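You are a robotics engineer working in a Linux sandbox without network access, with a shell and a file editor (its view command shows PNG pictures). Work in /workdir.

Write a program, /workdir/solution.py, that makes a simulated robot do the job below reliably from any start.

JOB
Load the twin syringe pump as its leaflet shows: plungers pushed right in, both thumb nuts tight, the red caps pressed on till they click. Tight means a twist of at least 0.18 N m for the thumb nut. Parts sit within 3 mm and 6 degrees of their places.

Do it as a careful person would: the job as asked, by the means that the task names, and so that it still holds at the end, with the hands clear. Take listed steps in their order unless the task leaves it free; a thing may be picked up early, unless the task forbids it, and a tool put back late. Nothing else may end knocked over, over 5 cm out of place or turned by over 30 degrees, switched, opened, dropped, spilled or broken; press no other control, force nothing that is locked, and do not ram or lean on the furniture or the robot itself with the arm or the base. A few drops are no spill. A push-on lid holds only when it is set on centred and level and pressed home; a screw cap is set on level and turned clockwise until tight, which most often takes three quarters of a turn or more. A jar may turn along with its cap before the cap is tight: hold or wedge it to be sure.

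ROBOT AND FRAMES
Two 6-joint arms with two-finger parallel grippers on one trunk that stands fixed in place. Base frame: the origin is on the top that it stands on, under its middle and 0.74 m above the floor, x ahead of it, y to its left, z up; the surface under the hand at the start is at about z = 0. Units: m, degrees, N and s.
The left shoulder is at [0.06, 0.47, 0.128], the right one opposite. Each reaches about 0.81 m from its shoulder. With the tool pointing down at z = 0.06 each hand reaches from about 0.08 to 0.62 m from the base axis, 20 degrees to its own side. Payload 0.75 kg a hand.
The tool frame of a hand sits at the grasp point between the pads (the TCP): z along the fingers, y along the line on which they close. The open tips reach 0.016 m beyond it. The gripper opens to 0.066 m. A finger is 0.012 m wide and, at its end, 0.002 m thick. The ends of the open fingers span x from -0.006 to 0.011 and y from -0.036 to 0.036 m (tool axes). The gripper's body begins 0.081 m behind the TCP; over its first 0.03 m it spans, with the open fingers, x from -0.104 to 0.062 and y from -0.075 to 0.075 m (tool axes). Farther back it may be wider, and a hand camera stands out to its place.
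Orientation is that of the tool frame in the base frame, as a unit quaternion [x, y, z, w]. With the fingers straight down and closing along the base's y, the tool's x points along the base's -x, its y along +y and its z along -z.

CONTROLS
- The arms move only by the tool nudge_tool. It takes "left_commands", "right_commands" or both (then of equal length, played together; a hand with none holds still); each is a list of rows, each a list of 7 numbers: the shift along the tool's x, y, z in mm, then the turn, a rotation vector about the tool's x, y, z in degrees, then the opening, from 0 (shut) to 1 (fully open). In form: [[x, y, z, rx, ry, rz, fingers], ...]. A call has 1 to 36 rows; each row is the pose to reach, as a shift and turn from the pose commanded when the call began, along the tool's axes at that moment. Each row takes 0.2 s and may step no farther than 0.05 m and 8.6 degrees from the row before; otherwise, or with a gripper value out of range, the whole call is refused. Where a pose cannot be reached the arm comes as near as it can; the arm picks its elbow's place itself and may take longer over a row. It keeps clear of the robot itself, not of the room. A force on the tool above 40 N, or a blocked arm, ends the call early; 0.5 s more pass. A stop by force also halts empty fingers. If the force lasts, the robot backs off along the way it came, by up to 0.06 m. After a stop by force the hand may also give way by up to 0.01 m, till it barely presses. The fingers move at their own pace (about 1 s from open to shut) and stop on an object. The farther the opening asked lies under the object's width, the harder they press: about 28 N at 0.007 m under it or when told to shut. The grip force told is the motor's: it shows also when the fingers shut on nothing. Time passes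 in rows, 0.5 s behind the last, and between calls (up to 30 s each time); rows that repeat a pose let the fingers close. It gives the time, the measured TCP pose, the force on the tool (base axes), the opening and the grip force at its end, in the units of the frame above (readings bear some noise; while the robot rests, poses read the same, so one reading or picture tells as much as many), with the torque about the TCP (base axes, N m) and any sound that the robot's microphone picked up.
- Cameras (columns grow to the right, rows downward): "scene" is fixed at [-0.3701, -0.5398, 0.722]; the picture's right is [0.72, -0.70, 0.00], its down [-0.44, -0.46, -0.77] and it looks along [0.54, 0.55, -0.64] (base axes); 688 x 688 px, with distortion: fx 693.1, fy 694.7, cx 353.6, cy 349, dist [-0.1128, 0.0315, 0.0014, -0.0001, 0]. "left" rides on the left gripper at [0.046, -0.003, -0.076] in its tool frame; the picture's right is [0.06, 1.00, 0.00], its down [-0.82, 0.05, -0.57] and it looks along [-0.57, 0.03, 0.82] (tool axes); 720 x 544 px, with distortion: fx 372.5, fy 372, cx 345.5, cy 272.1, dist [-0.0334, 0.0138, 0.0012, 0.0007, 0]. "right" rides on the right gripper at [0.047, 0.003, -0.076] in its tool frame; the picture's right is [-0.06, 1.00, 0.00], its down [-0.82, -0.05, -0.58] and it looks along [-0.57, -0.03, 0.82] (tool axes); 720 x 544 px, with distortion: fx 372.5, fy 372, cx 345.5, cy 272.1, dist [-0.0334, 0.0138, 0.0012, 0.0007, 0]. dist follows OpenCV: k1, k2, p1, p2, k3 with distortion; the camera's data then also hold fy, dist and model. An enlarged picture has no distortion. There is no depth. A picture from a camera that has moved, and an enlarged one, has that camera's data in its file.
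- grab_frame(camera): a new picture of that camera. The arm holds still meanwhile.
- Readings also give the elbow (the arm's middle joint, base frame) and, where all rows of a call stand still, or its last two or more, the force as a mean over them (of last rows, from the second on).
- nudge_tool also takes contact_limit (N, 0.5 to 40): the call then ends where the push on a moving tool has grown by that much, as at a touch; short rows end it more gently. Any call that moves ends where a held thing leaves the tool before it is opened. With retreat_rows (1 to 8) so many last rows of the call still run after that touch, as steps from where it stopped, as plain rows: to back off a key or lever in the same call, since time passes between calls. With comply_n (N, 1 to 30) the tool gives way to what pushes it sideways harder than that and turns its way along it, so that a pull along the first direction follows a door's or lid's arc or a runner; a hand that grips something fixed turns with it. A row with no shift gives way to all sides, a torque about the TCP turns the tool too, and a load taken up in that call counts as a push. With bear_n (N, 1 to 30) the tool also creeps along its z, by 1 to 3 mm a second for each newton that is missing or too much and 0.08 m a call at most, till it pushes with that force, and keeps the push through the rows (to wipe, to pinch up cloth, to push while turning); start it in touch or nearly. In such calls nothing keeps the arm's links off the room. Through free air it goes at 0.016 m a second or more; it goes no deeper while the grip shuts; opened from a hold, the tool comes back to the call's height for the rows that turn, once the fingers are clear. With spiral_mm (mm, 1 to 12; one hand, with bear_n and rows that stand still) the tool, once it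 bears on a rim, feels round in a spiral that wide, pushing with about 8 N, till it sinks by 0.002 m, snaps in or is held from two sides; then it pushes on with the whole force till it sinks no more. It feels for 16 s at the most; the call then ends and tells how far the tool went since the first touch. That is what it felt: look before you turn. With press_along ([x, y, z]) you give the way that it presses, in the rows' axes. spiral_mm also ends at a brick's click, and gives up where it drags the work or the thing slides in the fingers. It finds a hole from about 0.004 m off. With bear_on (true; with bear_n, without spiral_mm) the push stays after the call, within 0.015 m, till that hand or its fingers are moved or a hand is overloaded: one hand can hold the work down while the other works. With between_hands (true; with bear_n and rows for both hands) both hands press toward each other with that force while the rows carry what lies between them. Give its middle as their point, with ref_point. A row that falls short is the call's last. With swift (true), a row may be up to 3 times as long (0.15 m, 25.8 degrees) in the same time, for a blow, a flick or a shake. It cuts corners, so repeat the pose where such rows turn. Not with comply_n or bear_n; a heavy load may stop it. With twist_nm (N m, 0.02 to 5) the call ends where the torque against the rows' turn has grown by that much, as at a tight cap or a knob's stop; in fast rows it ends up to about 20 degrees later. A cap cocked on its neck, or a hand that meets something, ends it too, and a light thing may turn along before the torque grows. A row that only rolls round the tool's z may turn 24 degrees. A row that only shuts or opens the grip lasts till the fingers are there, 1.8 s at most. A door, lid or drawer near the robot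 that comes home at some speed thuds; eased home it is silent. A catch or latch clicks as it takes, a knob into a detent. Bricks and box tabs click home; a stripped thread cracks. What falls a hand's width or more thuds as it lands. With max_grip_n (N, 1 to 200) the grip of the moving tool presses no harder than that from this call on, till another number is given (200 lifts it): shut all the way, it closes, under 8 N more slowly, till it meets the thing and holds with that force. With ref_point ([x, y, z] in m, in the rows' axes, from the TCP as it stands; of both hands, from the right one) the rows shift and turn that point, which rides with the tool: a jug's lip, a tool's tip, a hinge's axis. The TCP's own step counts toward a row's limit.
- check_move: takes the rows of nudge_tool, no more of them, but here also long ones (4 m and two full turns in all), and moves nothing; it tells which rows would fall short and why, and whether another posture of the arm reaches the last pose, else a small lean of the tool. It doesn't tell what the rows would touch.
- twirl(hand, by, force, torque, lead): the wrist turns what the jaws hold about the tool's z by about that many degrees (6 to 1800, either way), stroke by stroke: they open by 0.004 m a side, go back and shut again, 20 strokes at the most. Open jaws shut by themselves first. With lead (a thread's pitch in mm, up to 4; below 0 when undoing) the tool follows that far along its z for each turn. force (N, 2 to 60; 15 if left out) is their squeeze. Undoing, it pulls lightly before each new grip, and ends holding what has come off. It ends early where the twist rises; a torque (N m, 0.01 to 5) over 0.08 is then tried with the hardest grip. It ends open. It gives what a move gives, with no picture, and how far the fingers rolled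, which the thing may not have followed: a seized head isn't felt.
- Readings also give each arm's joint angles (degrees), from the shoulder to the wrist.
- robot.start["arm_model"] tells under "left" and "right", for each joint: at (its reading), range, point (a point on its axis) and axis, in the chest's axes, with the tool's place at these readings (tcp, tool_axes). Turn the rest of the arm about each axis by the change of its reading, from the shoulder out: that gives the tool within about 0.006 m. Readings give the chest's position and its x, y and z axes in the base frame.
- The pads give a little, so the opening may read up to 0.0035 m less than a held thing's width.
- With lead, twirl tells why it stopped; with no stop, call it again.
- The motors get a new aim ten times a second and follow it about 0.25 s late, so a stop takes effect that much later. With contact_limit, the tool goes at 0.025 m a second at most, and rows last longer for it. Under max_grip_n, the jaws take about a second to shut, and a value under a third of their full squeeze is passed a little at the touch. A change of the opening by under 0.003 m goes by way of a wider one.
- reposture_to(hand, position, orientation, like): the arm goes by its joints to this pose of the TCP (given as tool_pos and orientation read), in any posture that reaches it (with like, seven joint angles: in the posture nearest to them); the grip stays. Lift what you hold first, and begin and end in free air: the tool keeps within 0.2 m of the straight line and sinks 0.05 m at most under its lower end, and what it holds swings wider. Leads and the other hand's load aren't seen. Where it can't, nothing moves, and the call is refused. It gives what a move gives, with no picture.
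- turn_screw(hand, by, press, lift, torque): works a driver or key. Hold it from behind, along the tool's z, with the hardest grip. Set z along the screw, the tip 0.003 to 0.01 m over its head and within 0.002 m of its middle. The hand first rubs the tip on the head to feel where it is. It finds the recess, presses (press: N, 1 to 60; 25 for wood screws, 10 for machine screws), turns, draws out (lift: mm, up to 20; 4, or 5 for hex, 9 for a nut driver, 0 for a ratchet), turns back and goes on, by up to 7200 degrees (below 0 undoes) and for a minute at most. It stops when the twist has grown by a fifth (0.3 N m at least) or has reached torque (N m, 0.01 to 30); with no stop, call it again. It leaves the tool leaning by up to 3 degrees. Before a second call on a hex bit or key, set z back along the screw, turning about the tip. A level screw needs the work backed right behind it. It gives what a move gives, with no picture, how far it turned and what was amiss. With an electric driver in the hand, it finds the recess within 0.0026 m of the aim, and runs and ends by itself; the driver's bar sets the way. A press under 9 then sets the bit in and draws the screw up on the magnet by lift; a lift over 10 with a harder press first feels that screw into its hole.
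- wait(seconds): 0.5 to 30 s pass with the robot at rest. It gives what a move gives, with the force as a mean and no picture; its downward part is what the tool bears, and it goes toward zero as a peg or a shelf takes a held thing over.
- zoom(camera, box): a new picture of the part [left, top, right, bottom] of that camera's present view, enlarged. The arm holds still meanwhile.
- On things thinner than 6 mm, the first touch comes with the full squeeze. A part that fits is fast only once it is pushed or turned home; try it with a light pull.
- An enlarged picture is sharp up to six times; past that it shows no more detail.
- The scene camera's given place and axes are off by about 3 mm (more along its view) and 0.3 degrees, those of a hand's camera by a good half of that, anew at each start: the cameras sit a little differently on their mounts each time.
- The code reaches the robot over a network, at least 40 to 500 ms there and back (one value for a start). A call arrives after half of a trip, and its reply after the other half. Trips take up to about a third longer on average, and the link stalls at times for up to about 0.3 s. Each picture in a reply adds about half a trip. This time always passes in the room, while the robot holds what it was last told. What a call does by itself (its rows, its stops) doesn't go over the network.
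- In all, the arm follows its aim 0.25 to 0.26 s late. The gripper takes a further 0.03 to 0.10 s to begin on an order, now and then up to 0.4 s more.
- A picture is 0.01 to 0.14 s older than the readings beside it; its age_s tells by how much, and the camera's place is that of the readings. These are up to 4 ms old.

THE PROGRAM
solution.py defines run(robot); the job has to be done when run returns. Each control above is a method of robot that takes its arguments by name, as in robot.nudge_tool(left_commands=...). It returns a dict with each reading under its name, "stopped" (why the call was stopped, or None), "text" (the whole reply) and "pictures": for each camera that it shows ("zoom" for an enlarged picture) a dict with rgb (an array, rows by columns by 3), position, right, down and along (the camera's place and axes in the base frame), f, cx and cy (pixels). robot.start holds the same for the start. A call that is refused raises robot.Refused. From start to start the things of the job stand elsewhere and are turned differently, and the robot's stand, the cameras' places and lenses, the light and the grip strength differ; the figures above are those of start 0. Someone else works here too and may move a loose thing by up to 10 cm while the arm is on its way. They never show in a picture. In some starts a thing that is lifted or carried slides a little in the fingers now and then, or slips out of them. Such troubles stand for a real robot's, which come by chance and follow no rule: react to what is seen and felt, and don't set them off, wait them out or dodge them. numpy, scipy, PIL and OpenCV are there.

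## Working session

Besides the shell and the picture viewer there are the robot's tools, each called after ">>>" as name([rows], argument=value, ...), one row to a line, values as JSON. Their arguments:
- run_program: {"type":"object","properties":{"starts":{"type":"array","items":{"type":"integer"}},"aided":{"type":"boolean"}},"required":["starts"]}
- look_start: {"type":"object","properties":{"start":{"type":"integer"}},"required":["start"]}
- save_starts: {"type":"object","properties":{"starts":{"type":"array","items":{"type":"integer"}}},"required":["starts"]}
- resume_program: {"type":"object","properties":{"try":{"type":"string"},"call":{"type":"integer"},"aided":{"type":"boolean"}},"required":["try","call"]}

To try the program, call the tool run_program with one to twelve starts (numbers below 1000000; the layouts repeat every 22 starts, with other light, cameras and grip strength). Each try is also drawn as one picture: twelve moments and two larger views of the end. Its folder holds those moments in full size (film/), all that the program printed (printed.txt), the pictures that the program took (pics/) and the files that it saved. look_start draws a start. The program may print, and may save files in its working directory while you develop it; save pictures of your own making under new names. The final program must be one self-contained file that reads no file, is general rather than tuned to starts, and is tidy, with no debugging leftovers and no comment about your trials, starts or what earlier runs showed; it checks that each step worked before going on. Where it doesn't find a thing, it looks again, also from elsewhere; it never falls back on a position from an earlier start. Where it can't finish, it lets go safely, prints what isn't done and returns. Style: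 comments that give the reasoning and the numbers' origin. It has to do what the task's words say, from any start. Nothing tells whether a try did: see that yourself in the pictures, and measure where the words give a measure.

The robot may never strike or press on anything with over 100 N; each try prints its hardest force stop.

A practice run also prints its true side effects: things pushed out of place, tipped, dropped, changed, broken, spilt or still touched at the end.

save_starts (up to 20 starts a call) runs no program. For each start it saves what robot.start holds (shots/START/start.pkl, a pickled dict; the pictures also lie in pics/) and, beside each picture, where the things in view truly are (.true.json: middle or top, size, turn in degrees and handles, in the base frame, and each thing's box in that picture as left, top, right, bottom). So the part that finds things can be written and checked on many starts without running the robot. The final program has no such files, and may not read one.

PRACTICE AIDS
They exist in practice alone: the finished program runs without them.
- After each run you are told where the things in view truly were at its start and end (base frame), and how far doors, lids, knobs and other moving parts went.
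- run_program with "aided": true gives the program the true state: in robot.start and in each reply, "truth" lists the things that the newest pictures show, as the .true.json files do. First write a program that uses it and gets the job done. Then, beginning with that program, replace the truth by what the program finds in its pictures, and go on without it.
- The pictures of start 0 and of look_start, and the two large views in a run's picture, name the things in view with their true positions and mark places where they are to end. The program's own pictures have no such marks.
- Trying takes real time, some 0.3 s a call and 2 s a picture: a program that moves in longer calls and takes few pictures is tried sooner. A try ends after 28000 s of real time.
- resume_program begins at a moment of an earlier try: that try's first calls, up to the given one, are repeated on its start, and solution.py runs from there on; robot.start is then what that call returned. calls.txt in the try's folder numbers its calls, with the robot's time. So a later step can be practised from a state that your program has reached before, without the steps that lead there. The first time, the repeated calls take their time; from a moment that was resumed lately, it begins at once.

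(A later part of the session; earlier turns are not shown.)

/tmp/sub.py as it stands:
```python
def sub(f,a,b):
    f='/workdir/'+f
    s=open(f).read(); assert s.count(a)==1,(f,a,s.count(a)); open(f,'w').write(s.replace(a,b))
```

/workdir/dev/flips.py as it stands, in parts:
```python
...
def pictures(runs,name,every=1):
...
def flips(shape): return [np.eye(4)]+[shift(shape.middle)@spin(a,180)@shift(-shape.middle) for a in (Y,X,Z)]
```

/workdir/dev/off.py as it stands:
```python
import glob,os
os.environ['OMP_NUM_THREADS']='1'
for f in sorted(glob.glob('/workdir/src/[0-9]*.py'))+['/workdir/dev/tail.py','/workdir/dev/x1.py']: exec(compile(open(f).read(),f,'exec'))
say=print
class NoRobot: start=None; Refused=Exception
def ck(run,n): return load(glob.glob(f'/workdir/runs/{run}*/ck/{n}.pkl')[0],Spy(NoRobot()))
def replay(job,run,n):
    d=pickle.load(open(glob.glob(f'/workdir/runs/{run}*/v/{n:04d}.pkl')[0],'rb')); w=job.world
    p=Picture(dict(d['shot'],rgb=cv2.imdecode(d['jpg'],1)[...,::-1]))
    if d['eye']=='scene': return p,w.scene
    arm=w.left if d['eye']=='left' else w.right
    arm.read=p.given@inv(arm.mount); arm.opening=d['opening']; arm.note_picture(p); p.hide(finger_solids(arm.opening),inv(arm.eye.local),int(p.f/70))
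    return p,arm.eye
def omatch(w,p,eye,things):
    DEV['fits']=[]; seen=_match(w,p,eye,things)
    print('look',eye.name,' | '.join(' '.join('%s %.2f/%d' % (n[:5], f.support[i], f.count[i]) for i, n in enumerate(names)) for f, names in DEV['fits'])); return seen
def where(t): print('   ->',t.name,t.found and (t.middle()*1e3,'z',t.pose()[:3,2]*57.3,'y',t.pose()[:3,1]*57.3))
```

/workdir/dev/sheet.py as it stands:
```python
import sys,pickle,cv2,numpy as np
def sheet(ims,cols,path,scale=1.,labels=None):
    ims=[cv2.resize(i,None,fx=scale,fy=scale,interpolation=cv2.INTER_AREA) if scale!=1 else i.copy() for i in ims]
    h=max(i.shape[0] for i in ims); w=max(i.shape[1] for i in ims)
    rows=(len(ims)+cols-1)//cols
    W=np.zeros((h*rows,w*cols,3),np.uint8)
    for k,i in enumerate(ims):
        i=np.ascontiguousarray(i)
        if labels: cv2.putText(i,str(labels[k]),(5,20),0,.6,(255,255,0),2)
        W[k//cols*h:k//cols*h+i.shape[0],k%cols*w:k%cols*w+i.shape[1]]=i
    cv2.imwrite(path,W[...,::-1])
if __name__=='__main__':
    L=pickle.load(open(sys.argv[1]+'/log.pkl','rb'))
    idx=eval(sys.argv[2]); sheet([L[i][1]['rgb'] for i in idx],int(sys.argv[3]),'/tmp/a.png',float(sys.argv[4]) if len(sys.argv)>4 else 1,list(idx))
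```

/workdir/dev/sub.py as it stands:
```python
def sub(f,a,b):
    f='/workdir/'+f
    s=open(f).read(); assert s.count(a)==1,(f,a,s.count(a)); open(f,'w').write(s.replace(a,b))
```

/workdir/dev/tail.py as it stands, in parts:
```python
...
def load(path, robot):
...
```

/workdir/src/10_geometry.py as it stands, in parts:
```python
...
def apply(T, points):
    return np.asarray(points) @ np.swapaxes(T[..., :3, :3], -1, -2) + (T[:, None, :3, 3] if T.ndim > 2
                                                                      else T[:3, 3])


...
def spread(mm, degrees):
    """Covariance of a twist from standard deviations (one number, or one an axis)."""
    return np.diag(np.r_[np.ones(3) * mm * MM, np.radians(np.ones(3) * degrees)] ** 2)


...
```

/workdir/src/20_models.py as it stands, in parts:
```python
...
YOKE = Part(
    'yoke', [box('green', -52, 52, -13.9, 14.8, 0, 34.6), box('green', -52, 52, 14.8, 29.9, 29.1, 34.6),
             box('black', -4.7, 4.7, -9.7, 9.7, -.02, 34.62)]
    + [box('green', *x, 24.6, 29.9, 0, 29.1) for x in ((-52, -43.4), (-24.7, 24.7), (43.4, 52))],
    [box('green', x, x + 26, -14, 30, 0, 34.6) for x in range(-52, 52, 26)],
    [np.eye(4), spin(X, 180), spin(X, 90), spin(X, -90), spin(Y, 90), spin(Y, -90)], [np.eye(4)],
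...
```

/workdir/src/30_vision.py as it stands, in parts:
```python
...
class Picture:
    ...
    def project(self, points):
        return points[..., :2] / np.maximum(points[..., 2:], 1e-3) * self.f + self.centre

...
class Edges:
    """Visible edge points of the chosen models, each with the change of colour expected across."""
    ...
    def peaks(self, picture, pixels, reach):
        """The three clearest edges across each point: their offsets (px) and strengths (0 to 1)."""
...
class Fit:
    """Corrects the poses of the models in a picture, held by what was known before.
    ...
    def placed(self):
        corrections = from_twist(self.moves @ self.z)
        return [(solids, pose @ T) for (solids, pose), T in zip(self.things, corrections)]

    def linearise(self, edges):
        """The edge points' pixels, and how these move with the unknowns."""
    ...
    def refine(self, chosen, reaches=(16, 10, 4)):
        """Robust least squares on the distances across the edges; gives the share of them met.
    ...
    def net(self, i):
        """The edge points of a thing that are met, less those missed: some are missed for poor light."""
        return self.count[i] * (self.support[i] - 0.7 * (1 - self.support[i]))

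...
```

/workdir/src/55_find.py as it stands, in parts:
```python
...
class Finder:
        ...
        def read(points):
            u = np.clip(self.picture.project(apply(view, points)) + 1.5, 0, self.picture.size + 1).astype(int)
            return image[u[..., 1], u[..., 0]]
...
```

View /tmp/a.png

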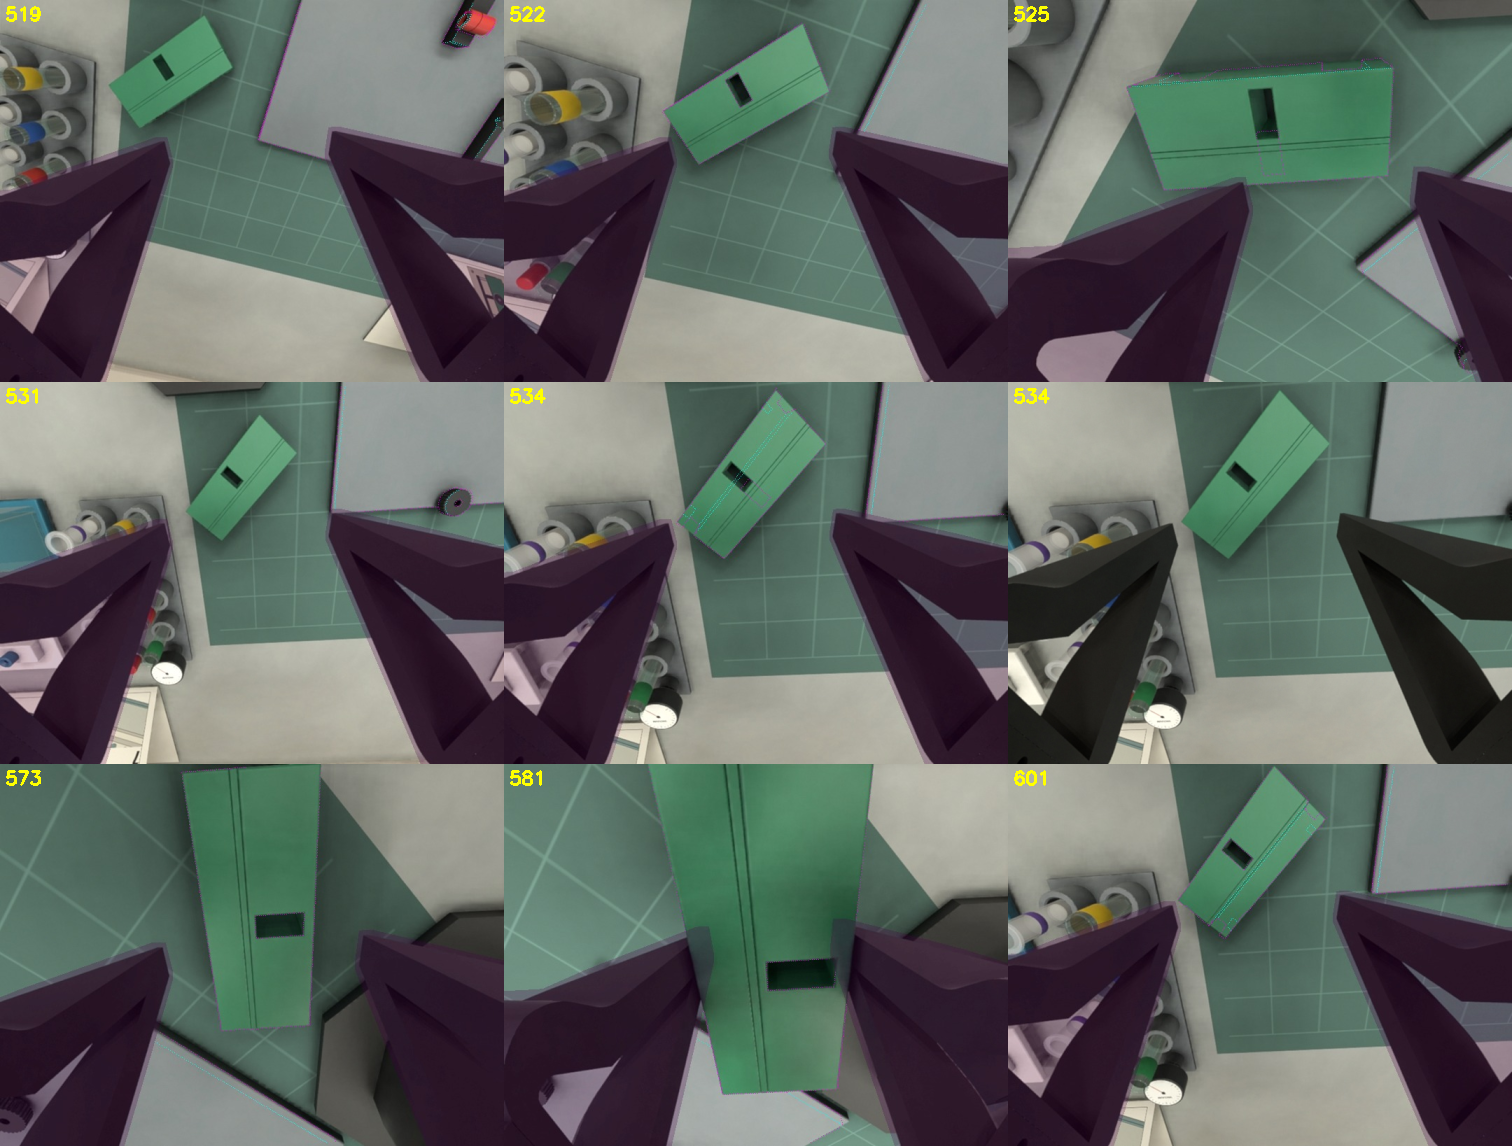

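```bash
cd /workdir; cat src/30_vision.py
```

```text
# ----------------------------------------------------------------------------------------------
# Vision: the models' edges are projected into a picture and pulled onto the edges found there.
# ----------------------------------------------------------------------------------------------

# Brightness and two colour differences. Shading changes brightness most, so colour counts more.
CHANNELS = np.array([[.33, .33, .33], [1.5, -1.5, 0], [-.75, -.75, 1.5]], np.float32)
COLOURS = np.array([CHANNELS @ (rgb or (0, 0, 0)) for rgb in PAINTS.values()])
PLAIN = np.array([rgb is not None for rgb in PAINTS.values()])
PAINT_INDEX = {paint: i for i, paint in enumerate(PAINTS)}


class Picture:
    """An enlarged picture: these have no distortion, so a pinhole camera describes them."""

    def __init__(self, shot):
        self.rgb = np.asarray(shot['rgb'])
        self.f, self.centre = float(shot['f']), np.array([shot['cx'], shot['cy']], float)
        axes = np.array([shot['right'], shot['down'], shot['along']], float).T
        self.given = frame(Rotation.from_matrix(axes).as_matrix(), shot['position'])
        self.size = np.array(self.rgb.shape[1::-1])
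        # Scaled so that the picture's bright parts are about as bright as the paints' table has it.
        exposure = 0.75 / max(np.percentile(self.rgb[::8, ::8], 90), 40)
        self.channels = self.rgb.astype(np.float32) @ CHANNELS.T * np.float32(exposure)
        self.hidden = np.zeros(self.rgb.shape[:2], np.uint8)

    def project(self, points):
        return points[..., :2] / np.maximum(points[..., 2:], 1e-3) * self.f + self.centre

    def rays(self, pixels):
        return np.c_[(pixels - self.centre) / self.f, np.ones(len(pixels))]

    def silhouette(self, solids, pose):
        mask = np.zeros(self.rgb.shape[:2], np.uint8)
        for solid in solids:
            points = apply(pose, solid.corners)
            if points[:, 2].min() > 0.002:
                hull = cv2.convexHull(np.clip(self.project(points), -3e4, 3e4).astype(np.int32))
                cv2.fillConvexPoly(mask, hull, 1)
        return mask

    def hide(self, solids, pose, margin):
        grown = cv2.dilate(self.silhouette(solids, pose), np.ones((2 * margin + 1,) * 2, np.uint8))
        self.hidden |= grown

    def shows(self, pixels, margin=4):
        inside = np.all((pixels > margin) & (pixels < self.size - 1 - margin), -1)
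        u = np.clip(pixels, 0, self.size - 1).astype(int)
        return inside & (self.hidden[u[..., 1], u[..., 0]] == 0)

    def takes_in(self, shape, pose):
        """Whether any of a shape at this pose (camera's frame) may lie in the picture."""
        points = apply(pose, shape.corners)
        pixels = self.project(points[points[:, 2] > 0.01])
        return len(pixels) > 0 and np.all((pixels.max(0) > 0) & (pixels.min(0) < self.size))

    def slopes(self, blur):
        """Steps of the channels along columns and rows, on a grid half the blur (px) wide."""
        cell = blur / 2
        small = cv2.resize(self.channels, None, fx=1 / cell, fy=1 / cell,
                           interpolation=cv2.INTER_AREA)
        small = cv2.GaussianBlur(small, (0, 0), 1.2)
        steps = np.dstack([cv2.Sobel(small, cv2.CV_32F, 1, 0), cv2.Sobel(small, cv2.CV_32F, 0, 1)])
        hidden = cv2.resize(self.hidden, small.shape[1::-1], interpolation=cv2.INTER_NEAREST)
        steps[cv2.dilate(hidden, np.ones((3, 3), np.uint8)) > 0] = 0
        steps[[0, -1]] = steps[:, [0, -1]] = 0
        return steps / 2, cell


def cast(picture, placed, pixels):
    """Depth, paint and surface normal of what the models put at these pixels."""
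    depth = np.full(len(pixels), np.inf)
    paint, normal = np.full(len(pixels), PAINT_INDEX['mat']), np.zeros((len(pixels), 3))
    rays = picture.rays(pixels)
    for solids, pose in placed:
        R, origin = pose[:3, :3], inv(pose)[:3, 3]
        for solid in solids:
            outline = picture.project(apply(pose, solid.corners))
            near = np.flatnonzero(np.all((pixels >= outline.min(0)) & (pixels <= outline.max(0)), 1))
            if len(near):
                reach, face = solid.pierce(origin, rays[near] @ R)
                nearer = reach < depth[near]
                hit = near[nearer]
                depth[hit], paint[hit] = reach[nearer], PAINT_INDEX[solid.paint]
                normal[hit] = solid.normals[face[nearer]] @ R.T
    return depth, paint, normal


def edge_points(picture, solids, pose, gap, reach):
    """Points about gap px apart on a model's outlines and creases, with their directions."""
    eye = inv(pose)[:3, 3]
    ends = []
    for solid in solids:
        facing = (solid.normals @ eye > solid.offsets)[solid.sides].sum(1)
        ends.append(solid.corners[solid.edges[(facing == 1) | (facing == 2) & solid.sharp]])
    ends = np.concatenate(ends)
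    ends = ends[apply(pose, ends)[:, :, 2].min(1) > 0.01]
    a, b = picture.project(apply(pose, ends)).transpose(1, 0, 2)
    length = np.linalg.norm(b - a, axis=1)
    run = np.r_[0, np.cumsum(np.minimum(length, 2000))]
    marks = np.arange(gap / 2, run[-1], gap)
    edge = np.searchsorted(run, marks) - 1
    along = ends[edge, 1] - ends[edge, 0]
    points = ends[edge, 0] + along * ((marks - run[edge]) / np.diff(run)[edge])[:, None]
    pixels = picture.project(apply(pose, points))
    keep = np.all((pixels > -reach) & (pixels < picture.size + reach), 1)
    return points[keep], unit(b - a)[edge[keep]] @ [[0, 1], [-1, 0]]


class Edges:
    """Visible edge points of the chosen models, each with the change of colour expected across."""

    def __init__(self, picture, placed, chosen, gap=7.0, reach=0):
        found = [edge_points(picture, *placed[i], gap, reach) for i in chosen]
        body = np.concatenate([np.full(len(p), i) for i, (p, _) in zip(chosen, found)])
        points, across = (np.concatenate(a) for a in zip(*found))
        seen = np.concatenate([apply(placed[i][1], p) for i, (p, _) in zip(chosen, found)])
        u = picture.project(seen)
        depth, paint, normal = cast(picture, placed, np.r_[u, u - 2 * across, u + 2 * across])
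        _, before, after = paint.reshape(3, -1)
        bend = (normal[len(u):2 * len(u)] * normal[2 * len(u):]).sum(1)
        change = COLOURS[after] - COLOURS[before]
        signed = PLAIN[before] & PLAIN[after] & (np.linalg.norm(change, axis=1) > 0.12)
        keep = (depth[:len(u)] > seen[:, 2] - 0.4 * MM) & ((before != after) | (bend < 0.85))
        if not reach:
            keep &= picture.shows(u)
        self.body, self.points, self.across = body[keep], points[keep], across[keep]
        self.change, self.signed = unit(change[keep]), signed[keep]
        # Creases and shiny steel may show or not, as the light has it: they count less.
        self.weight = np.where(self.signed, 1.0, 0.3)
        # A knurl's teeth stand 0.45 mm to either side of its model's outline.
        knurl, hole = ((before == PAINT_INDEX[p]) | (after == PAINT_INDEX[p]) for p in ('knurled', 'black'))
        self.ripple = ((knurl & ~hole) * 0.45 * MM * picture.f / seen[:, 2])[keep]

    def peaks(self, picture, pixels, reach):
        """The three clearest edges across each point: their offsets (px) and strengths (0 to 1)."""
        steps = np.arange(-reach - 2, reach + 3)
        along = self.across @ [[0, 1], [-1, 0]]
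        profile = 0
        for side in (-1.5, 0, 1.5):
            u = (pixels + side * along)[:, None] + steps[:, None] * self.across[:, None]
            profile = profile + cv2.remap(picture.channels, u.astype(np.float32), None,
                                          cv2.INTER_LINEAR, borderMode=cv2.BORDER_REPLICATE) / 3
        step = profile[:, 2:] - profile[:, :-2]
        step = np.where(self.signed[:, None], np.einsum('nkc,nc->nk', step, self.change),
                        np.linalg.norm(step * [1, .5, .5], axis=2))
        a, b, c = step[:, :-2], step[:, 1:-1], step[:, 2:]
        offset = steps[2:-2] + 0.5 * (a - c) / np.minimum(a - 2 * b + c, -1e-9)
        height = np.where((b > a) & (b >= c) & (b > 0), b, 0)
        best = np.argsort(-height, 1)[:, :3]
        offset, height = (np.take_along_axis(v, best, 1) for v in (offset, height))
        # Grain and texture grow with brightness; a weak peak beside a strong one is its echo.
        faint = 0.012 + 0.055 * profile[:, reach - 1:reach + 6, 0].mean(1, keepdims=True)
        strength = height ** 2 / (height ** 2 + faint ** 2) * np.sqrt(height / (height[:, :1] + 1e-9))
        return np.where(height > 0, offset, 0), strength


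class Fit:
    """Corrects the poses of the models in a picture, held by what was known before.

    `things` lists (solids, pose in the camera's frame). The unknowns z are scaled to be standard
    normal beforehand, and moves[i] @ z is the twist that corrects thing i.
    """

    def __init__(self, picture, things, moves):
        self.picture, self.things, self.moves = picture, things, moves
        self.identity = np.eye(moves.shape[2])
        self.z, self.covariance = np.zeros(moves.shape[2]), self.identity
        self.support, self.count = np.zeros(len(things)), np.zeros(len(things))

    def placed(self):
        corrections = from_twist(self.moves @ self.z)
        return [(solids, pose @ T) for (solids, pose), T in zip(self.things, corrections)]

    def linearise(self, edges):
        """The edge points' pixels, and how these move with the unknowns."""
        seen, moves = np.zeros((len(edges.body), 3)), np.zeros((len(edges.body), 3, len(self.z)))
        for i, (_, pose) in enumerate(self.placed()):
            mine = edges.body == i
            points = edges.points[mine]
            seen[mine] = apply(pose, points)
            moves[mine] = pose[:3, :3] @ (self.moves[i, :3] - skew(points) @ self.moves[i, 3:])
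        depth = np.maximum(seen[:, 2], 1e-3)[:, None, None]
        flow = (moves[:, :2] - seen[:, :2, None] / depth * moves[:, 2:]) * self.picture.f / depth
        return self.picture.project(seen), flow

    def pixels(self, edges, pick, tries):
        """Where the picked edge points fall for each of many values of the unknowns."""
        seen = np.zeros((len(tries), len(pick), 3), np.float32)
        for i in np.unique(edges.body[pick]):
            mine = edges.body[pick] == i
            poses = self.things[i][1] @ from_twist(tries @ self.moves[i].T)
            seen[:, mine] = apply(poses, edges.points[pick[mine]])
        return self.picture.project(seen)

    def search(self, chosen, guesses):
        """Values of the unknowns that put the edges on like edges, tried from blurred to sharp."""
        rng = np.random.default_rng(0)
        edges = Edges(self.picture, self.placed(), chosen, 6.0, reach=80)
        if len(edges.body) < 8:
            return []
        # A small thing gets more than its share of the points.
        share = edges.weight / np.sqrt(np.bincount(edges.body)[edges.body])
        pick = rng.choice(len(share), min(len(share), 260), False, share / share.sum())
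        across, signed, weight = edges.across[pick], edges.signed[pick], edges.weight[pick]
        change = np.where(signed[:, None], edges.change[pick], X)
        wanted = np.c_[change * across[:, :1], change * across[:, 1:]].astype(np.float32)
        flow = self.linearise(edges)[1][pick]
        motion = np.einsum('nak,nal->kl', flow, flow) / len(pick)
        blur = float(np.clip(np.sqrt(np.trace(motion)) / 4, 3, 14))
        kept, doubt = self.z[None], self.identity * 1.5
        while True:
            noise = rng.standard_normal((len(kept), 1800 // len(kept), len(self.z)))
            noise[:, 0] = 0
            tries = (kept[:, None] + noise @ np.linalg.cholesky(doubt).T).reshape(-1, len(self.z))
            slopes, cell = self.picture.slopes(blur)
            u = (self.pixels(edges, pick, tries) + 0.5) / cell
            u = np.clip(u, 0, np.array(slopes.shape[1::-1]) - 1).astype(int)
            step = np.einsum('hnc,nc->hn', slopes[u[..., 1], u[..., 0]], wanted)
            step = np.where(signed, step, np.abs(step))
            score = (step / (np.abs(step) + 0.15)) @ weight / weight.sum() - 0.002 * (tries ** 2).sum(1)
            last = blur <= 3
            tries, kept = tries[np.argsort(-score)[:400]], []
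            while len(tries) and len(kept) < (guesses if last else 15):
                kept.append(tries[0])
                away = tries - tries[0]
                tries = tries[((away @ motion) * away).sum(1) > (7 if last else blur) ** 2]
            if last:
                return kept
            kept = np.array(kept)
            doubt = np.linalg.inv(self.identity + motion / (0.55 * blur) ** 2)
            blur = max(blur / 1.6, 3)

    def refine(self, chosen, reaches=(16, 10, 4)):
        """Robust least squares on the distances across the edges; gives the share of them met.

        Parallel edges lie close together on these things, and some mix of them always fits. So
        each round starts from several places and keeps the one that meets the most edges.
        """
        rng = np.random.default_rng(0)
        self.support, self.count = np.zeros(len(self.things)), np.zeros(len(self.things))
        for reach in reaches:
            edges = Edges(self.picture, self.placed(), chosen)
            if len(edges.body) < 8:
                return 0.0
            pixels, flow = self.linearise(edges)
            slope = np.einsum('nak,na->nk', flow, edges.across)
            offsets, strength = edges.peaks(self.picture, pixels, reach)
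            doubt = np.linalg.inv(self.identity + slope.T @ slope / len(slope) / (reach / 5) ** 2)
            steps = rng.standard_normal((16 if reach > 6 else 1, len(self.z)))
            steps = steps @ np.linalg.cholesky(doubt).T
            steps[0] = 0

            def belief(width):
                misses = offsets - (steps @ slope.T)[..., None]
                return strength * np.exp(-0.5 * misses ** 2 / (width ** 2 + edges.ripple[:, None] ** 2))
            for width in np.geomspace(max(reach / 3, 2), 1.0, 7):
                beliefs = belief(width)
                aim = offsets[np.arange(len(offsets)), beliefs.argmax(2)]
                # Neighbouring points share their errors, so each counts as if 1.5 px off.
                weighted = slope.T * (beliefs.max(2) * edges.weight / (1.5 ** 2 + edges.ripple ** 2))[:, None]
                normal = weighted @ slope + self.identity
                steps = np.linalg.solve(normal, weighted @ aim[..., None] - self.z[:, None])[..., 0]
            met, ends = belief(1.5).max(2) * edges.weight, self.z + steps
            merit = met.sum(1) - 0.3 * (ends ** 2).sum(1)
            best = merit.argmax()
            self.z, self.covariance = ends[best], np.linalg.inv(normal[best])
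        self.count = np.bincount(edges.body, edges.weight, len(self.things))
        self.support = np.bincount(edges.body, met[best], len(self.things)) / (self.count + 1e-9)
        return merit[best] / (edges.weight.sum() + 10)

    def net(self, i):
        """The edge points of a thing that are met, less those missed: some are missed for poor light."""
        return self.count[i] * (self.support[i] - 0.7 * (1 - self.support[i]))

    def solve(self, chosen, good=0.72, guesses=4):
        """Refines from where the things were expected, then from a search's guesses till good."""
        def guessed():
            yield self.z
            self.z = np.zeros(len(self.z))
            yield from self.search(chosen, guesses)
        results = []
        for guess in guessed():
            self.z = guess
            results.append((self.refine(chosen), self.z, self.covariance, self.support, self.count))
            if results[-1][0] > good and self.support[self.count > 10].min(initial=1) > 0.6:
                break
        score, self.z, self.covariance, self.support, self.count = max(results, key=lambda r: r[0])
        return score
```

```bash
cd /workdir; cat dev/flips.py; cat dev/finds.py; cat dev/m.py; sed -n 60,164p src/10_geometry.py; grep -h flips runs/04*/log.txt | wc -l
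```

```text
exec(open('/workdir/dev/off.py').read())
SH={s.name:s for s in SHAPES.values()}
def pictures(runs,name,every=1):
    for fn in [f for r in runs for f in sorted(glob.glob(f'/workdir/runs/{r}*/v/*.pkl'))][::every]:
        d=pickle.load(open(fn,'rb'))
        for k,(n,T,_,seen,par) in enumerate(d['things']):
            if n!=name or not seen or d['eye']=='scene': continue
            p=Picture(dict(d['shot'],rgb=cv2.imdecode(d['jpg'],1)[...,::-1]))
            p.hide(finger_solids(d['opening']),inv(d['mount']),int(p.f/70))
            others=[(SH[t[0]].solids,t[1]) for j,t in enumerate(d['things']) if j!=k and p.takes_in(SH[t[0]],t[1])]
            yield fn.split('/')[-3]+':'+fn[-8:-4],p,T,others,par,d
def flips(shape): return [np.eye(4)]+[shift(shape.middle)@spin(a,180)@shift(-shape.middle) for a in (Y,X,Z)]
import re,glob,sys,numpy as np,collections
for d in sorted(glob.glob('/workdir/runs/%s*'%sys.argv[1])):
    truth=None; G=collections.OrderedDict(); eye={}
    for l in open(d+'/log.txt'):
        n=int(re.match(r'\[(\d+)\]',l).group(1)) if l[0]=='[' else 0
        if 'TRUTH' in l: truth=eval(l.split('before')[1])
        m=re.match(r'\[\d+\] look (\w+)',l)
        if m: eye[n]=m.group(1)
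        m=re.search(r'guess (.*) colour (\S+) support (\S+)/(\d+) \[(.*?)\] \S+ up \[(.*?)\]',l)
        if m and truth is not None:
            c,s,k=float(m[2]),float(m[3]),int(m[4]); p=np.array(m[5].split(),float)
            if s>.55 and k>8: G.setdefault((n,m[1]),[]).append((k*(1.7*s-.7)*(1+2*c),c,s,k,min([np.linalg.norm(p-t[0]) for t in truth]+[999]),m[6]))
    for (n,name),g in G.items():
        b=max(g); print(d[-7:],n,eye.get(n),name,'colour %.2f (best %.2f) support %.2f/%d off %.0f'%(b[1],max(x[1] for x in g),*b[2:5]),b[5],'   FALSE' if b[4]>25 else '')
# m.py cols scale RUN:id RUN:id[r] ...
import sys,glob,cv2,pickle
sys.path.insert(0,'/workdir/dev')
from sheet import sheet
ims=[];ids=[]
for a in sys.argv[3:]:
    r,i=a.split(':'); d=sorted(glob.glob('/workdir/runs/'+r+'*'))[-1]; raw=i.endswith('r'); i=int(i.rstrip('r'))
    import os
    raw=raw or not os.path.exists(f'{d}/v/{i:04d}.jpg')
    ims.append((cv2.imdecode(pickle.load(open(f'{d}/v/{i:04d}.pkl','rb'))['jpg'],1) if raw else cv2.imread(f'{d}/v/{i:04d}.jpg'))[...,::-1]); ids.append(i)
sheet(ims,int(sys.argv[1]),'/tmp/a.png',float(sys.argv[2]),ids)
    turn = np.linalg.norm(twist[..., 3:], axis=-1)[..., None, None] + 1e-7
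    K = skew(twist[..., 3:]) / turn
    T = np.tile(np.eye(4), twist.shape[:-1] + (1, 1))
    T[..., :3, :3] += np.sin(turn) * K + (1 - np.cos(turn)) * K @ K
    swept = np.eye(3) + (1 - np.cos(turn)) / turn * K + (1 - np.sin(turn) / turn) * K @ K
    T[..., :3, 3:] = swept @ twist[..., :3, None]
    return T


def step_between(A, B):
    """Shift (m) and rotation vector (rad) from pose A to pose B, in A's axes."""
    D = inv(A) @ B
    return np.r_[D[:3, 3], Rotation.from_matrix(D[:3, :3]).as_rotvec()]


def between(A, B, share):
    step = step_between(A, B) * share
    return A @ frame(cv2.Rodrigues(step[3:])[0], step[:3])


def adjoint(T):
    """Carries a twist from the axes of T to the axes that T is given in."""
    R = T[:3, :3]
    return np.block([[R, skew(T[:3, 3]) @ R], [np.zeros((3, 3)), R]])


def apart(A, B):
    """Distance (m) and angle (degrees) between two poses."""
    step = step_between(A, B)
    return np.linalg.norm(step[:3]), np.degrees(np.linalg.norm(step[3:]))


def unit(v):
    return np.asarray(v) / (np.linalg.norm(v, axis=-1, keepdims=True) + 1e-12)


def angle(a, b):
    return np.degrees(np.arccos(np.clip(unit(a) @ unit(b), -1, 1)))


def turn_onto(a, b):
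    """The smallest rotation that takes direction a to direction b."""
    return rot(unit(np.cross(a, b)), angle(a, b))


def spread(mm, degrees):
    """Covariance of a twist from standard deviations (one number, or one an axis)."""
    return np.diag(np.r_[np.ones(3) * mm * MM, np.radians(np.ones(3) * degrees)] ** 2)


class Solid:
    """A convex piece of a model, lofted through rings (mm) with equally many corners."""

    def __init__(self, paint, *rings):
        self.paint = paint
        self.corners = np.concatenate(rings) * MM
        n, layers = len(rings[0]), len(rings)
        faces = [list(range(n)), list(range(n * (layers - 1), n * layers))]
        for k, i in itertools.product(range(layers - 1), range(n)):
            j = (i + 1) % n
            faces.append([k * n + i, k * n + j, k * n + n + j, k * n + n + i])
        self.middle = self.corners.mean(0)
        normals, offsets, sides = [], [], {}
        for f, face in enumerate(faces):
            p = self.corners[face]
            normal = unit(np.cross(p - p[0], np.roll(p, -1, 0) - p[0]).sum(0) * 1e6)
            normal *= np.sign(normal @ (p.mean(0) - self.middle))
            normals.append(normal)
            offsets.append(normal @ p.mean(0))
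            for edge in zip(face, face[1:] + face[:1]):
                sides.setdefault(tuple(sorted(edge)), []).append(f)
        self.normals, self.offsets = np.array(normals), np.array(offsets)
        self.edges, self.sides = np.array(list(sides)), np.array(list(sides.values()))
        # Faces that meet at under 35 degrees stand for a smooth surface: no line shows there.
        a, b = self.normals[self.sides.T]
        self.sharp = (a * b).sum(1) < np.cos(np.radians(35))

    def pierce(self, origin, rays):
        """How far along each ray the solid begins (inf for a miss), and at which face."""
        slope = rays @ self.normals.T
        slope[np.abs(slope) < 1e-12] = 1e-12
        reach = (self.offsets - self.normals @ origin) / slope
        entering = np.where(slope < 0, reach, -np.inf)
        first, last = entering.max(1), np.where(slope > 0, reach, np.inf).min(1)
        return np.where((first < last) & (first > 0), first, np.inf), entering.argmax(1)

    def distance(self, points):
        """Distance from the solid (a lower bound near its edges); negative inside."""
        return (points @ self.normals.T - self.offsets).max(-1)


def rectangle(x0, x1, y0, y1, z):
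    return np.array([[x0, y0, z], [x1, y0, z], [x1, y1, z], [x0, y1, z]], float)


def box(paint, x0, x1, y0, y1, z0, z1):
    return Solid(paint, rectangle(x0, x1, y0, y1, z0), rectangle(x0, x1, y0, y1, z1))


def turned(paint, profile, axis='y', at=(0, 0), sides=32):
    """A body of revolution; profile lists (place along the axis, radius)."""
    a = np.arange(sides) * 2 * np.pi / sides
    order = [0, 2, 1] if axis == 'y' else [0, 1, 2]
    return Solid(paint, *[np.c_[at[0] + r * np.cos(a), at[1] + r * np.sin(a), np.full(sides, h)]
                          [:, order] for h, r in profile])
299
```

```bash
cd /workdir/dev; cat > /tmp/t14.py <<'EOF'
exec(open('/workdir/dev/flips.py').read())
from sheet import sheet
ims=[]
want={'042_start47:0522','042_start47:0534','042_start47:0601'}
for tag,p,T,others,par,d in pictures(['042_start47'],'yoke'):
    if tag not in want: continue
    out=[]
    for F in flips(YOKE):
        fit=Fit(p,[(YOKE.solids,T@F)]+others,np.array([np.sqrt(spread(1.5,1.5))*(k==0) for k in range(len(others)+1)])); fit.refine([0],(10,4))
        e=Edges(p,fit.placed(),[0]); off,st=e.peaks(p,fit.linearise(e)[0],4); met=(st*np.exp(-.5*off**2/1.5**2)).max(1)
        out.append('up %+.0f: s %d/%d u %d/%d net %.0f'%((d['cam']@T@F)[2,2],met[e.signed].sum(),e.signed.sum(),met[~e.signed].sum(),(~e.signed).sum(),fit.net(0)))
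        im=p.rgb.copy(); c=p.project(apply(T,YOKE.middle)); k=2.5
        M=np.array([[k,0,300-k*c[0]],[0,k,250-k*c[1]]]); im=cv2.warpAffine(im,M,(600,500),flags=cv2.INTER_CUBIC)
        for u,m,s in zip(fit.linearise(e)[0],met,e.signed): cv2.circle(im,tuple(np.round(M@np.r_[u,1]).astype(int)),2 if s else 1,(255,255,0) if m>.5 else (255,0,0),-1)
        ims.append(im)
    print(tag,' | '.join(out))
sheet(ims,4,'/tmp/a.png',.8)
EOF
python /tmp/t14.py
```

```text
042_start47:0522 up +1: s 91/112 u 0/0 net 76 | up -1: s 82/120 u 2/70 net 44 | up -1: s 91/121 u 1/49 net 60 | up +1: s 106/113 u 0/0 net 102
042_start47:0534 up -1: s 157/199 u 2/70 net 114 | up +1: s 89/111 u 0/0 net 75 | up +1: s 103/111 u 0/0 net 99 | up -1: s 87/122 u 0/49 net 52
042_start47:0601 up +1: s 104/110 u 0/0 net 101 | up -1: s 90/126 u 0/44 net 64 | up -1: s 75/122 u 3/51 net 32 | up +1: s 88/110 u 0/0 net 74
```

View /tmp/a.png

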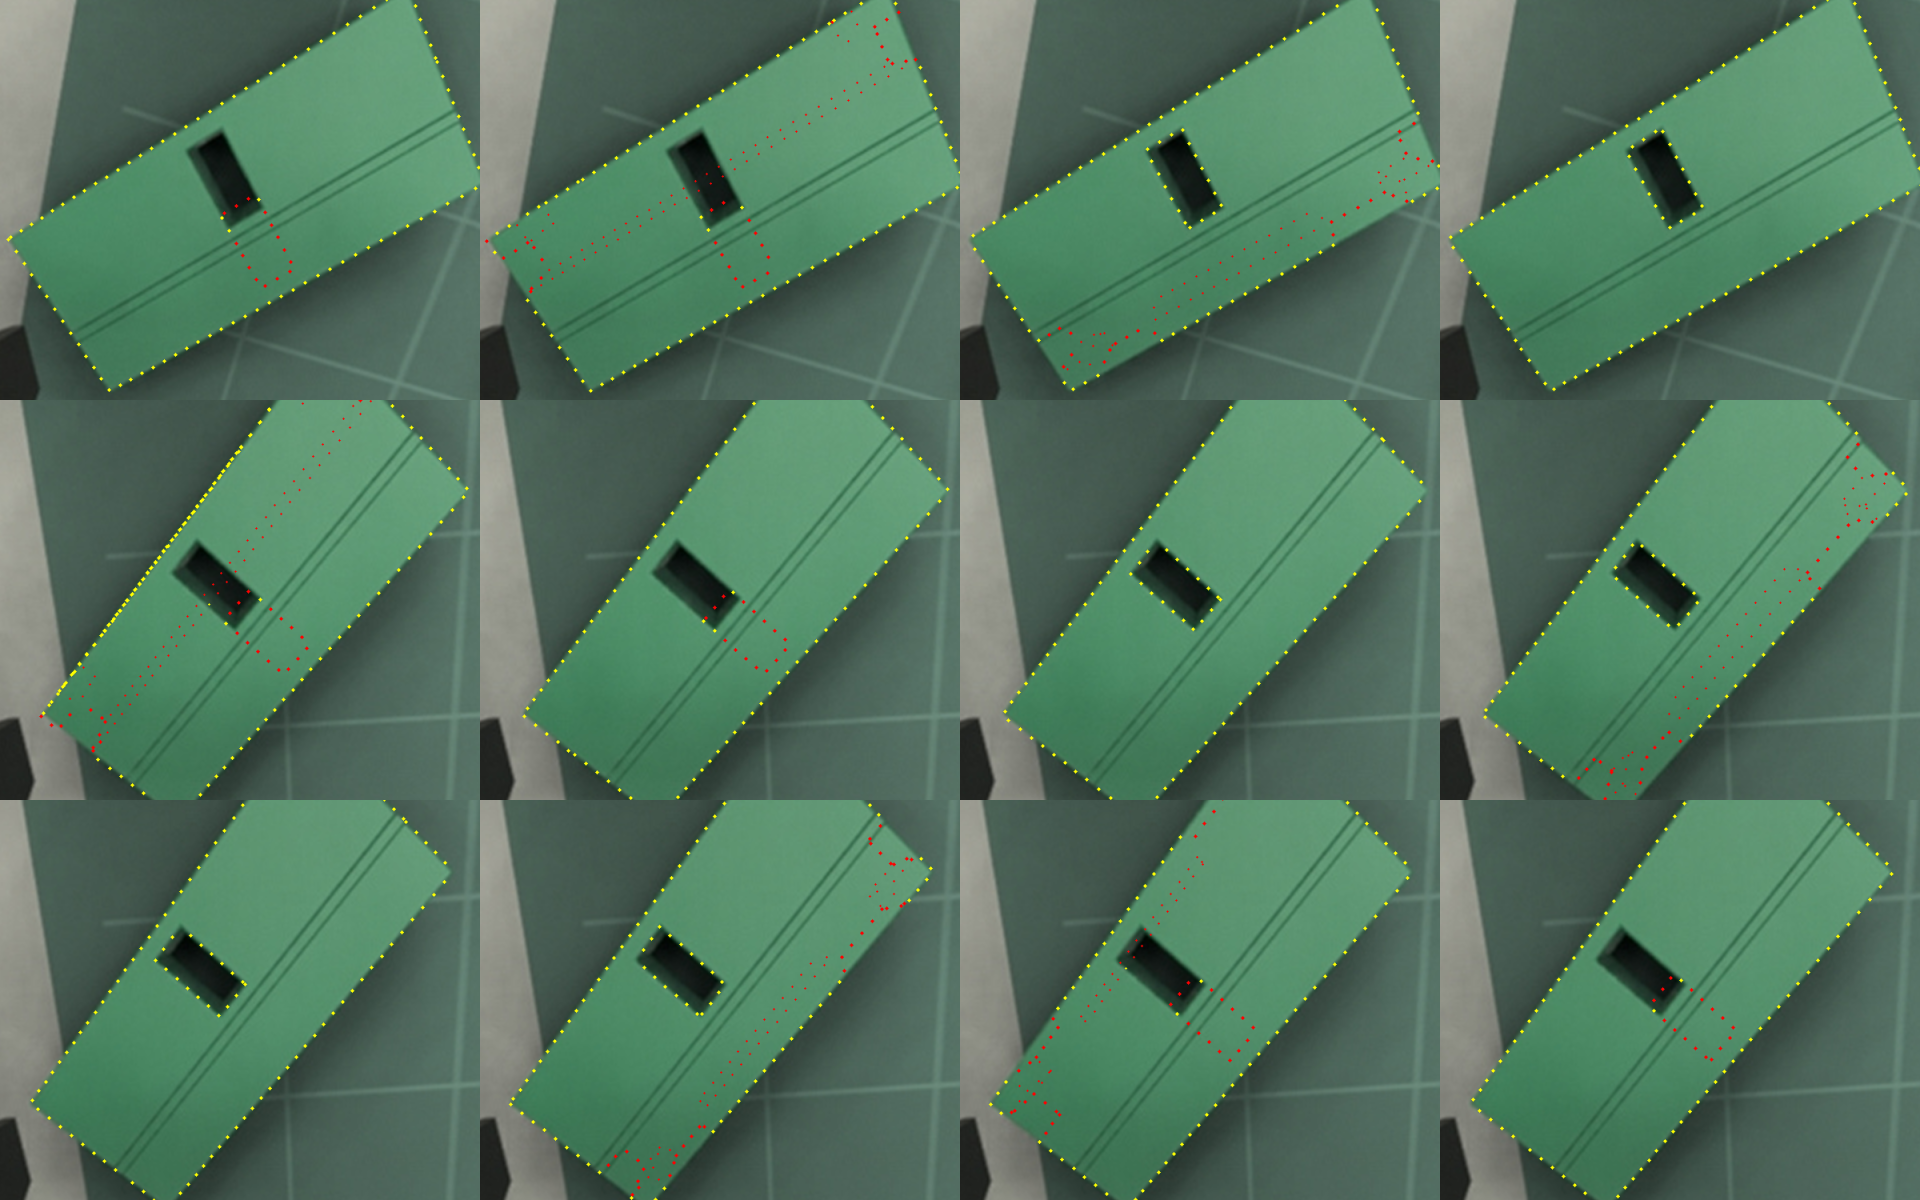

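```bash
cd /workdir/dev; head -32 ../src/10_geometry.py; cat bench.py; ls -d ../runs/03[6-9]* ../runs/04* | tr '\n' ' '; cat > /tmp/t15.py <<'EOF'
import sys
exec(open('/workdir/dev/flips.py').read())
rows={}
for tag,p,T,others,par,d in pictures(eval(sys.argv[2]),'yoke'):
    if par=='pump': continue
    out=[]
    for F in flips(YOKE):
        fit=Fit(p,[(YOKE.solids,T@F)]+others,np.array([np.sqrt(spread(1.5,1.5))*(k==0) for k in range(len(others)+1)])); fit.refine([0],(10,4))
        out.append((fit.net(0),fit.support[0],fit.count[0],(d['cam']@T@F)[2,2]))
    rows[tag]=np.array(out)
pickle.dump(rows,open(sys.argv[1],'wb'))
EOF
(python /tmp/t15.py /tmp/old1.pkl "['036','037','038','039']" & python /tmp/t15.py /tmp/old2.pkl "['04']"; wait)
```

```text
"""Loads the twin syringe pump in its leaflet's order: two barrels, the clamp bar and its thumb nut,
two plungers, the yoke and its thumb nut, two caps.

Every thing has a model. It is found by its colours, and its pose is then measured by fitting the
model's edges to the pictures. A part goes to its seat by looks and moves, since the arms are some
degrees off their readings, and is pushed home by feel. Each step is checked by picture, sound or
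torque; after a slip, a drop or a miss the hands are cleared and the part is looked for anew.
"""
import collections
import functools
import itertools
import re

import cv2
import numpy as np
from scipy.optimize import linprog
from scipy.spatial.transform import Rotation

MM = 0.001
X, Y, Z = np.eye(3)


# ----------------------------------------------------------------------------------------------
# Geometry. Poses are 4 x 4 matrices; a twist is (shift in m, turn in rad) in a pose's own axes.
# ----------------------------------------------------------------------------------------------

def rot(axis, degrees):
    return cv2.Rodrigues(np.radians(degrees) * np.asarray(axis, float))[0]


def frame(R=np.eye(3), p=(0, 0, 0)):
    T = np.eye(4)
# bench: refit a thing alone from perturbed starts, report support and error against the recorded pose
exec(open('/workdir/dev/flips.py').read())
from sheet import sheet
def cases(runs,name,every=1,cond=lambda d,t:True):
    for fn in [f for r in runs for f in sorted(glob.glob(f'/workdir/runs/{r}*/v/*.pkl'))][::every]:
        d=pickle.load(open(fn,'rb'))
        if d['eye']=='scene': continue
        p=None
        for k,t in enumerate(d['things']):
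            n,T,b,seen,par=t
            if n!=name or b is None or not cond(d,t): continue
            c=apply(T,SH[n].middle)
            if not .03<c[2]<.25: continue
            if p is None:
                p=Picture(dict(d['shot'],rgb=cv2.imdecode(d['jpg'],1)[...,::-1])); p.hide(finger_solids(d['opening']),inv(d['mount']),int(p.f/70))
            if not p.shows(p.project(c),20): continue
            others=[(SH[u[0]].solids,u[1]) for j,u in enumerate(d['things']) if j!=k and p.takes_in(SH[u[0]],u[1])]
            yield fn.split('/')[-3]+':'+fn[-8:-4],p,T,others,t,d
def refit(p,shape,T,others,sd=(2.5,1.5),solve=True):
    own=adjoint(shift(shape.middle))
    f=Fit(p,[(shape.solids,T)]+others,np.array([own@np.sqrt(spread(*sd))]+[np.zeros((6,6))]*len(others)))
    f.solve([0]) if solve else f.refine([0],(4,))
    return f
def crop(f,shape,size=200):
    im=draw(f,4); c=f.picture.project(apply(f.placed()[0][1],shape.middle)); r=int(max(np.ptp(f.picture.project(apply(f.placed()[0][1],shape.corners)),axis=0).max()*.7,30))
    return cv2.resize(cv2.getRectSubPix(im,(2*r,2*r),tuple(map(float,c))),(size,size),interpolation=cv2.INTER_CUBIC)
../runs/036_start0 ../runs/036_start1 ../runs/036_start3 ../runs/036_start6 ../runs/037_start2 ../runs/037_start4 ../runs/037_start8 ../runs/037_start9 ../runs/038_start8 ../runs/039_start25 ../runs/039_start28 ../runs/039_start30 ../runs/039_start31 ../runs/040_start22 ../runs/040_start23 ../runs/040_start29 ../runs/040_start32 ../runs/041_start24 ../runs/041_start26 ../runs/041_start27 ../runs/041_start44 ../runs/041_start45 ../runs/041_start48 ../runs/041_start51 ../runs/041_start54 ../runs/042_start44 ../runs/042_start46 ../runs/042_start47 ../runs/042_start49 ../runs/042_start50 ../runs/042_start51 ../runs/042_start52 ../runs/042_start53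 
```

```bash
cd /workdir/dev; cp -r ../src /tmp/src_042; cat > /tmp/e2.py <<'EOF'
from sub import sub
sub('src/10_geometry.py', """from scipy.spatial.transform""", """from scipy.spatial.distance import cdist
from scipy.spatial.transform""")
sub('src/30_vision.py', """        self.weight = np.where(self.signed, 1.0, 0.3)
""", """        self.weight = np.where(self.signed, 1.0, 0.3)
        # The edges of a face that is seen edge-on make one line in the picture, and share its weight.
        u, offsets = u[keep], self.across @ u[keep].T
        in_line = np.abs(offsets - offsets.diagonal()[:, None]) < 2
        self.weight /= (in_line * np.maximum(1 - cdist(u, u) / gap, 0)).sum(1)
""")
EOF
PYTHONPATH=. python /tmp/e2.py; (python /tmp/t15.py /tmp/new1.pkl "['036','037','038','039']" & python /tmp/t15.py /tmp/new2.pkl "['04']"; wait); cat > /tmp/t16.py <<'EOF'
import pickle,numpy as np
np.set_printoptions(precision=2,suppress=True,linewidth=200)
O={**pickle.load(open('/tmp/old1.pkl','rb')),**pickle.load(open('/tmp/old2.pkl','rb'))}
N={**pickle.load(open('/tmp/new1.pkl','rb')),**pickle.load(open('/tmp/new2.pkl','rb'))}
def mar(r): s=np.sort(r[:,0]); return s[-1]-s[-2]
print(len(O),'margin pct old',np.percentile([mar(r) for r in O.values()],[2,5,10,25,50]),'new',np.percentile([mar(r) for r in N.values()],[2,5,10,25,50]))
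print('support of best old',np.percentile([r[r[:,0].argmax(),1] for r in O.values()],[2,5,10,25,50]),'new',np.percentile([r[r[:,0].argmax(),1] for r in N.values()],[2,5,10,25,50]))
for k in O:
    o,n=O[k],N[k]
    if o[:,0].argmax()!=0 or n[:,0].argmax()!=0 or mar(n)<8: print(k,'old',o[:,0].round(),'new',n[:,0].round(),n[:,1],'up',n[0,3].round(1))
EOF
python /tmp/t16.py
```

```text
385 margin pct old [ 1.26  7.68 21.65 34.38 40.46] new [ 1.17  8.03 13.89 32.7  39.29]
support of best old [0.66 0.7  0.78 0.84 0.9 ] new [0.66 0.73 0.78 0.85 0.91]
036_start1:0021 old [ 95. 154.  36.  71.] new [86. 78. 30. 60.] [0.94 0.8  0.56 0.78] up 1.0
037_start9:0565 old [27. -1. 22. 21.] new [27.  2. 16. 21.] [0.56 0.42 0.48 0.52] up 1.0
037_start9:0583 old [44. 43. 22. 24.] new [43. 43. 21. 26.] [0.74 0.73 0.55 0.58] up -0.4
037_start9:0597 old [44. 44. 21. 31.] new [43. 42. 20. 31.] [0.73 0.73 0.54 0.61] up -0.4
037_start9:0603 old [114.  83.  41.  14.] new [65. 66. 25. 15.] [0.76 0.76 0.56 0.53] up 0.5
037_start9:0615 old [17. 18.  6. 10.] new [15. 17.  4.  9.] [0.62 0.64 0.46 0.52] up -0.5
040_start23:0021 old [ 92. 152.  32.  73.] new [82. 77. 26. 59.] [0.94 0.79 0.54 0.79] up 1.0
040_start23:0701 old [59. 57. 19. 35.] new [14.  8.  3. 15.] [0.49 0.45 0.43 0.5 ] up 1.0
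040_start23:0759 old [55. 52. 29. 23.] new [53. 49. 25. 22.] [0.85 0.83 0.6  0.57] up -0.0
040_start29:0635 old [75. 75. 52. 38.] new [62. 62. 46. 38.] [0.85 0.86 0.69 0.65] up -0.1
040_start29:0638 old [115. 115.  74.  75.] new [94. 94. 65. 64.] [0.95 0.95 0.74 0.73] up -0.0
040_start29:0646 old [137. 136.  81.  80.] new [108. 108.  73.  71.] [0.92 0.93 0.71 0.7 ] up -0.0
040_start29:0651 old [132. 133.  53.  45.] new [101. 101.  46.  40.] [0.91 0.91 0.57 0.55] up -0.0
040_start29:0654 old [105. 104.  34.  31.] new [85. 86. 37. 33.] [0.89 0.9  0.55 0.54] up 0.0
040_start29:0680 old [132. 109. 138. 138.] new [82. 72. 74. 74.] [0.85 0.8  0.9  0.9 ] up 0.0
041_start44:0024 old [77. 55. 51. 74.] new [12. 11.  2.  2.] [0.49 0.49 0.43 0.42] up -0.1
041_start44:0525 old [51. 53. 27. 11.] new [51. 52. 27. 11.] [0.62 0.63 0.5  0.45] up -0.1
041_start44:0533 old [63. 66. 39. 14.] new [61. 62. 34. 13.] [0.66 0.67 0.52 0.45] up -0.0
041_start44:0536 old [64. 66. 18. 30.] new [61. 63. 15. 29.] [0.7  0.7  0.47 0.52] up -0.0
041_start45:0021 old [ 89. 143.  32.  70.] new [80. 74. 26. 55.] [0.91 0.77 0.54 0.76] up 1.0
042_start47:0522 old [ 76.  44.  60. 102.] new [71. 40. 59. 96.] [0.81 0.59 0.69 0.94] up 1.0
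042_start47:0534 old [114.  75.  99.  52.] new [42. 69. 91. 53.] [0.6  0.8  0.93 0.66] up -1.0
042_start47:0543 old [41. 74. 99. 53.] new [40. 68. 92. 53.] [0.59 0.8  0.93 0.66] up -1.0
042_start47:0552 old [40. 75. 99. 58.] new [38. 70. 91. 55.] [0.59 0.81 0.92 0.67] up -1.0
042_start47:0561 old [113.  74.  98.  56.] new [41. 68. 92. 55.] [0.6  0.79 0.93 0.67] up -1.0
```

```bash
cd /workdir/dev; sed -i "s/^want=.*/want={'036_start1:0021','041_start44:0024','040_start23:0701'}/; s/pictures(\['042_start47'\]/pictures(['036_start1','041_start44','040_start23']/; s/k=2.5/k=min(2.5,520\/np.ptp(p.project(apply(T,YOKE.corners)),axis=0).max())/" /tmp/t14.py; python /tmp/t14.py
```

```text
036_start1:0021 up +1: s 96/102 u 11/13 net 86 | up -1: s 167/186 u 36/80 net 78 | up -1: s 77/124 u 10/63 net 30 | up +1: s 86/109 u 11/15 net 60
041_start44:0024 up -0: s 127/191 u 9/24 net 12 | up +0: s 99/162 u 8/23 net 11 | up +0: s 108/167 u 14/95 net 2 | up -0: s 130/195 u 9/64 net 2
040_start23:0701 up +1: s 116/195 u 0/0 net 14 | up -1: s 114/195 u 27/70 net 8 | up -1: s 81/159 u 7/49 net 3 | up +1: s 80/145 u 0/0 net 15
```

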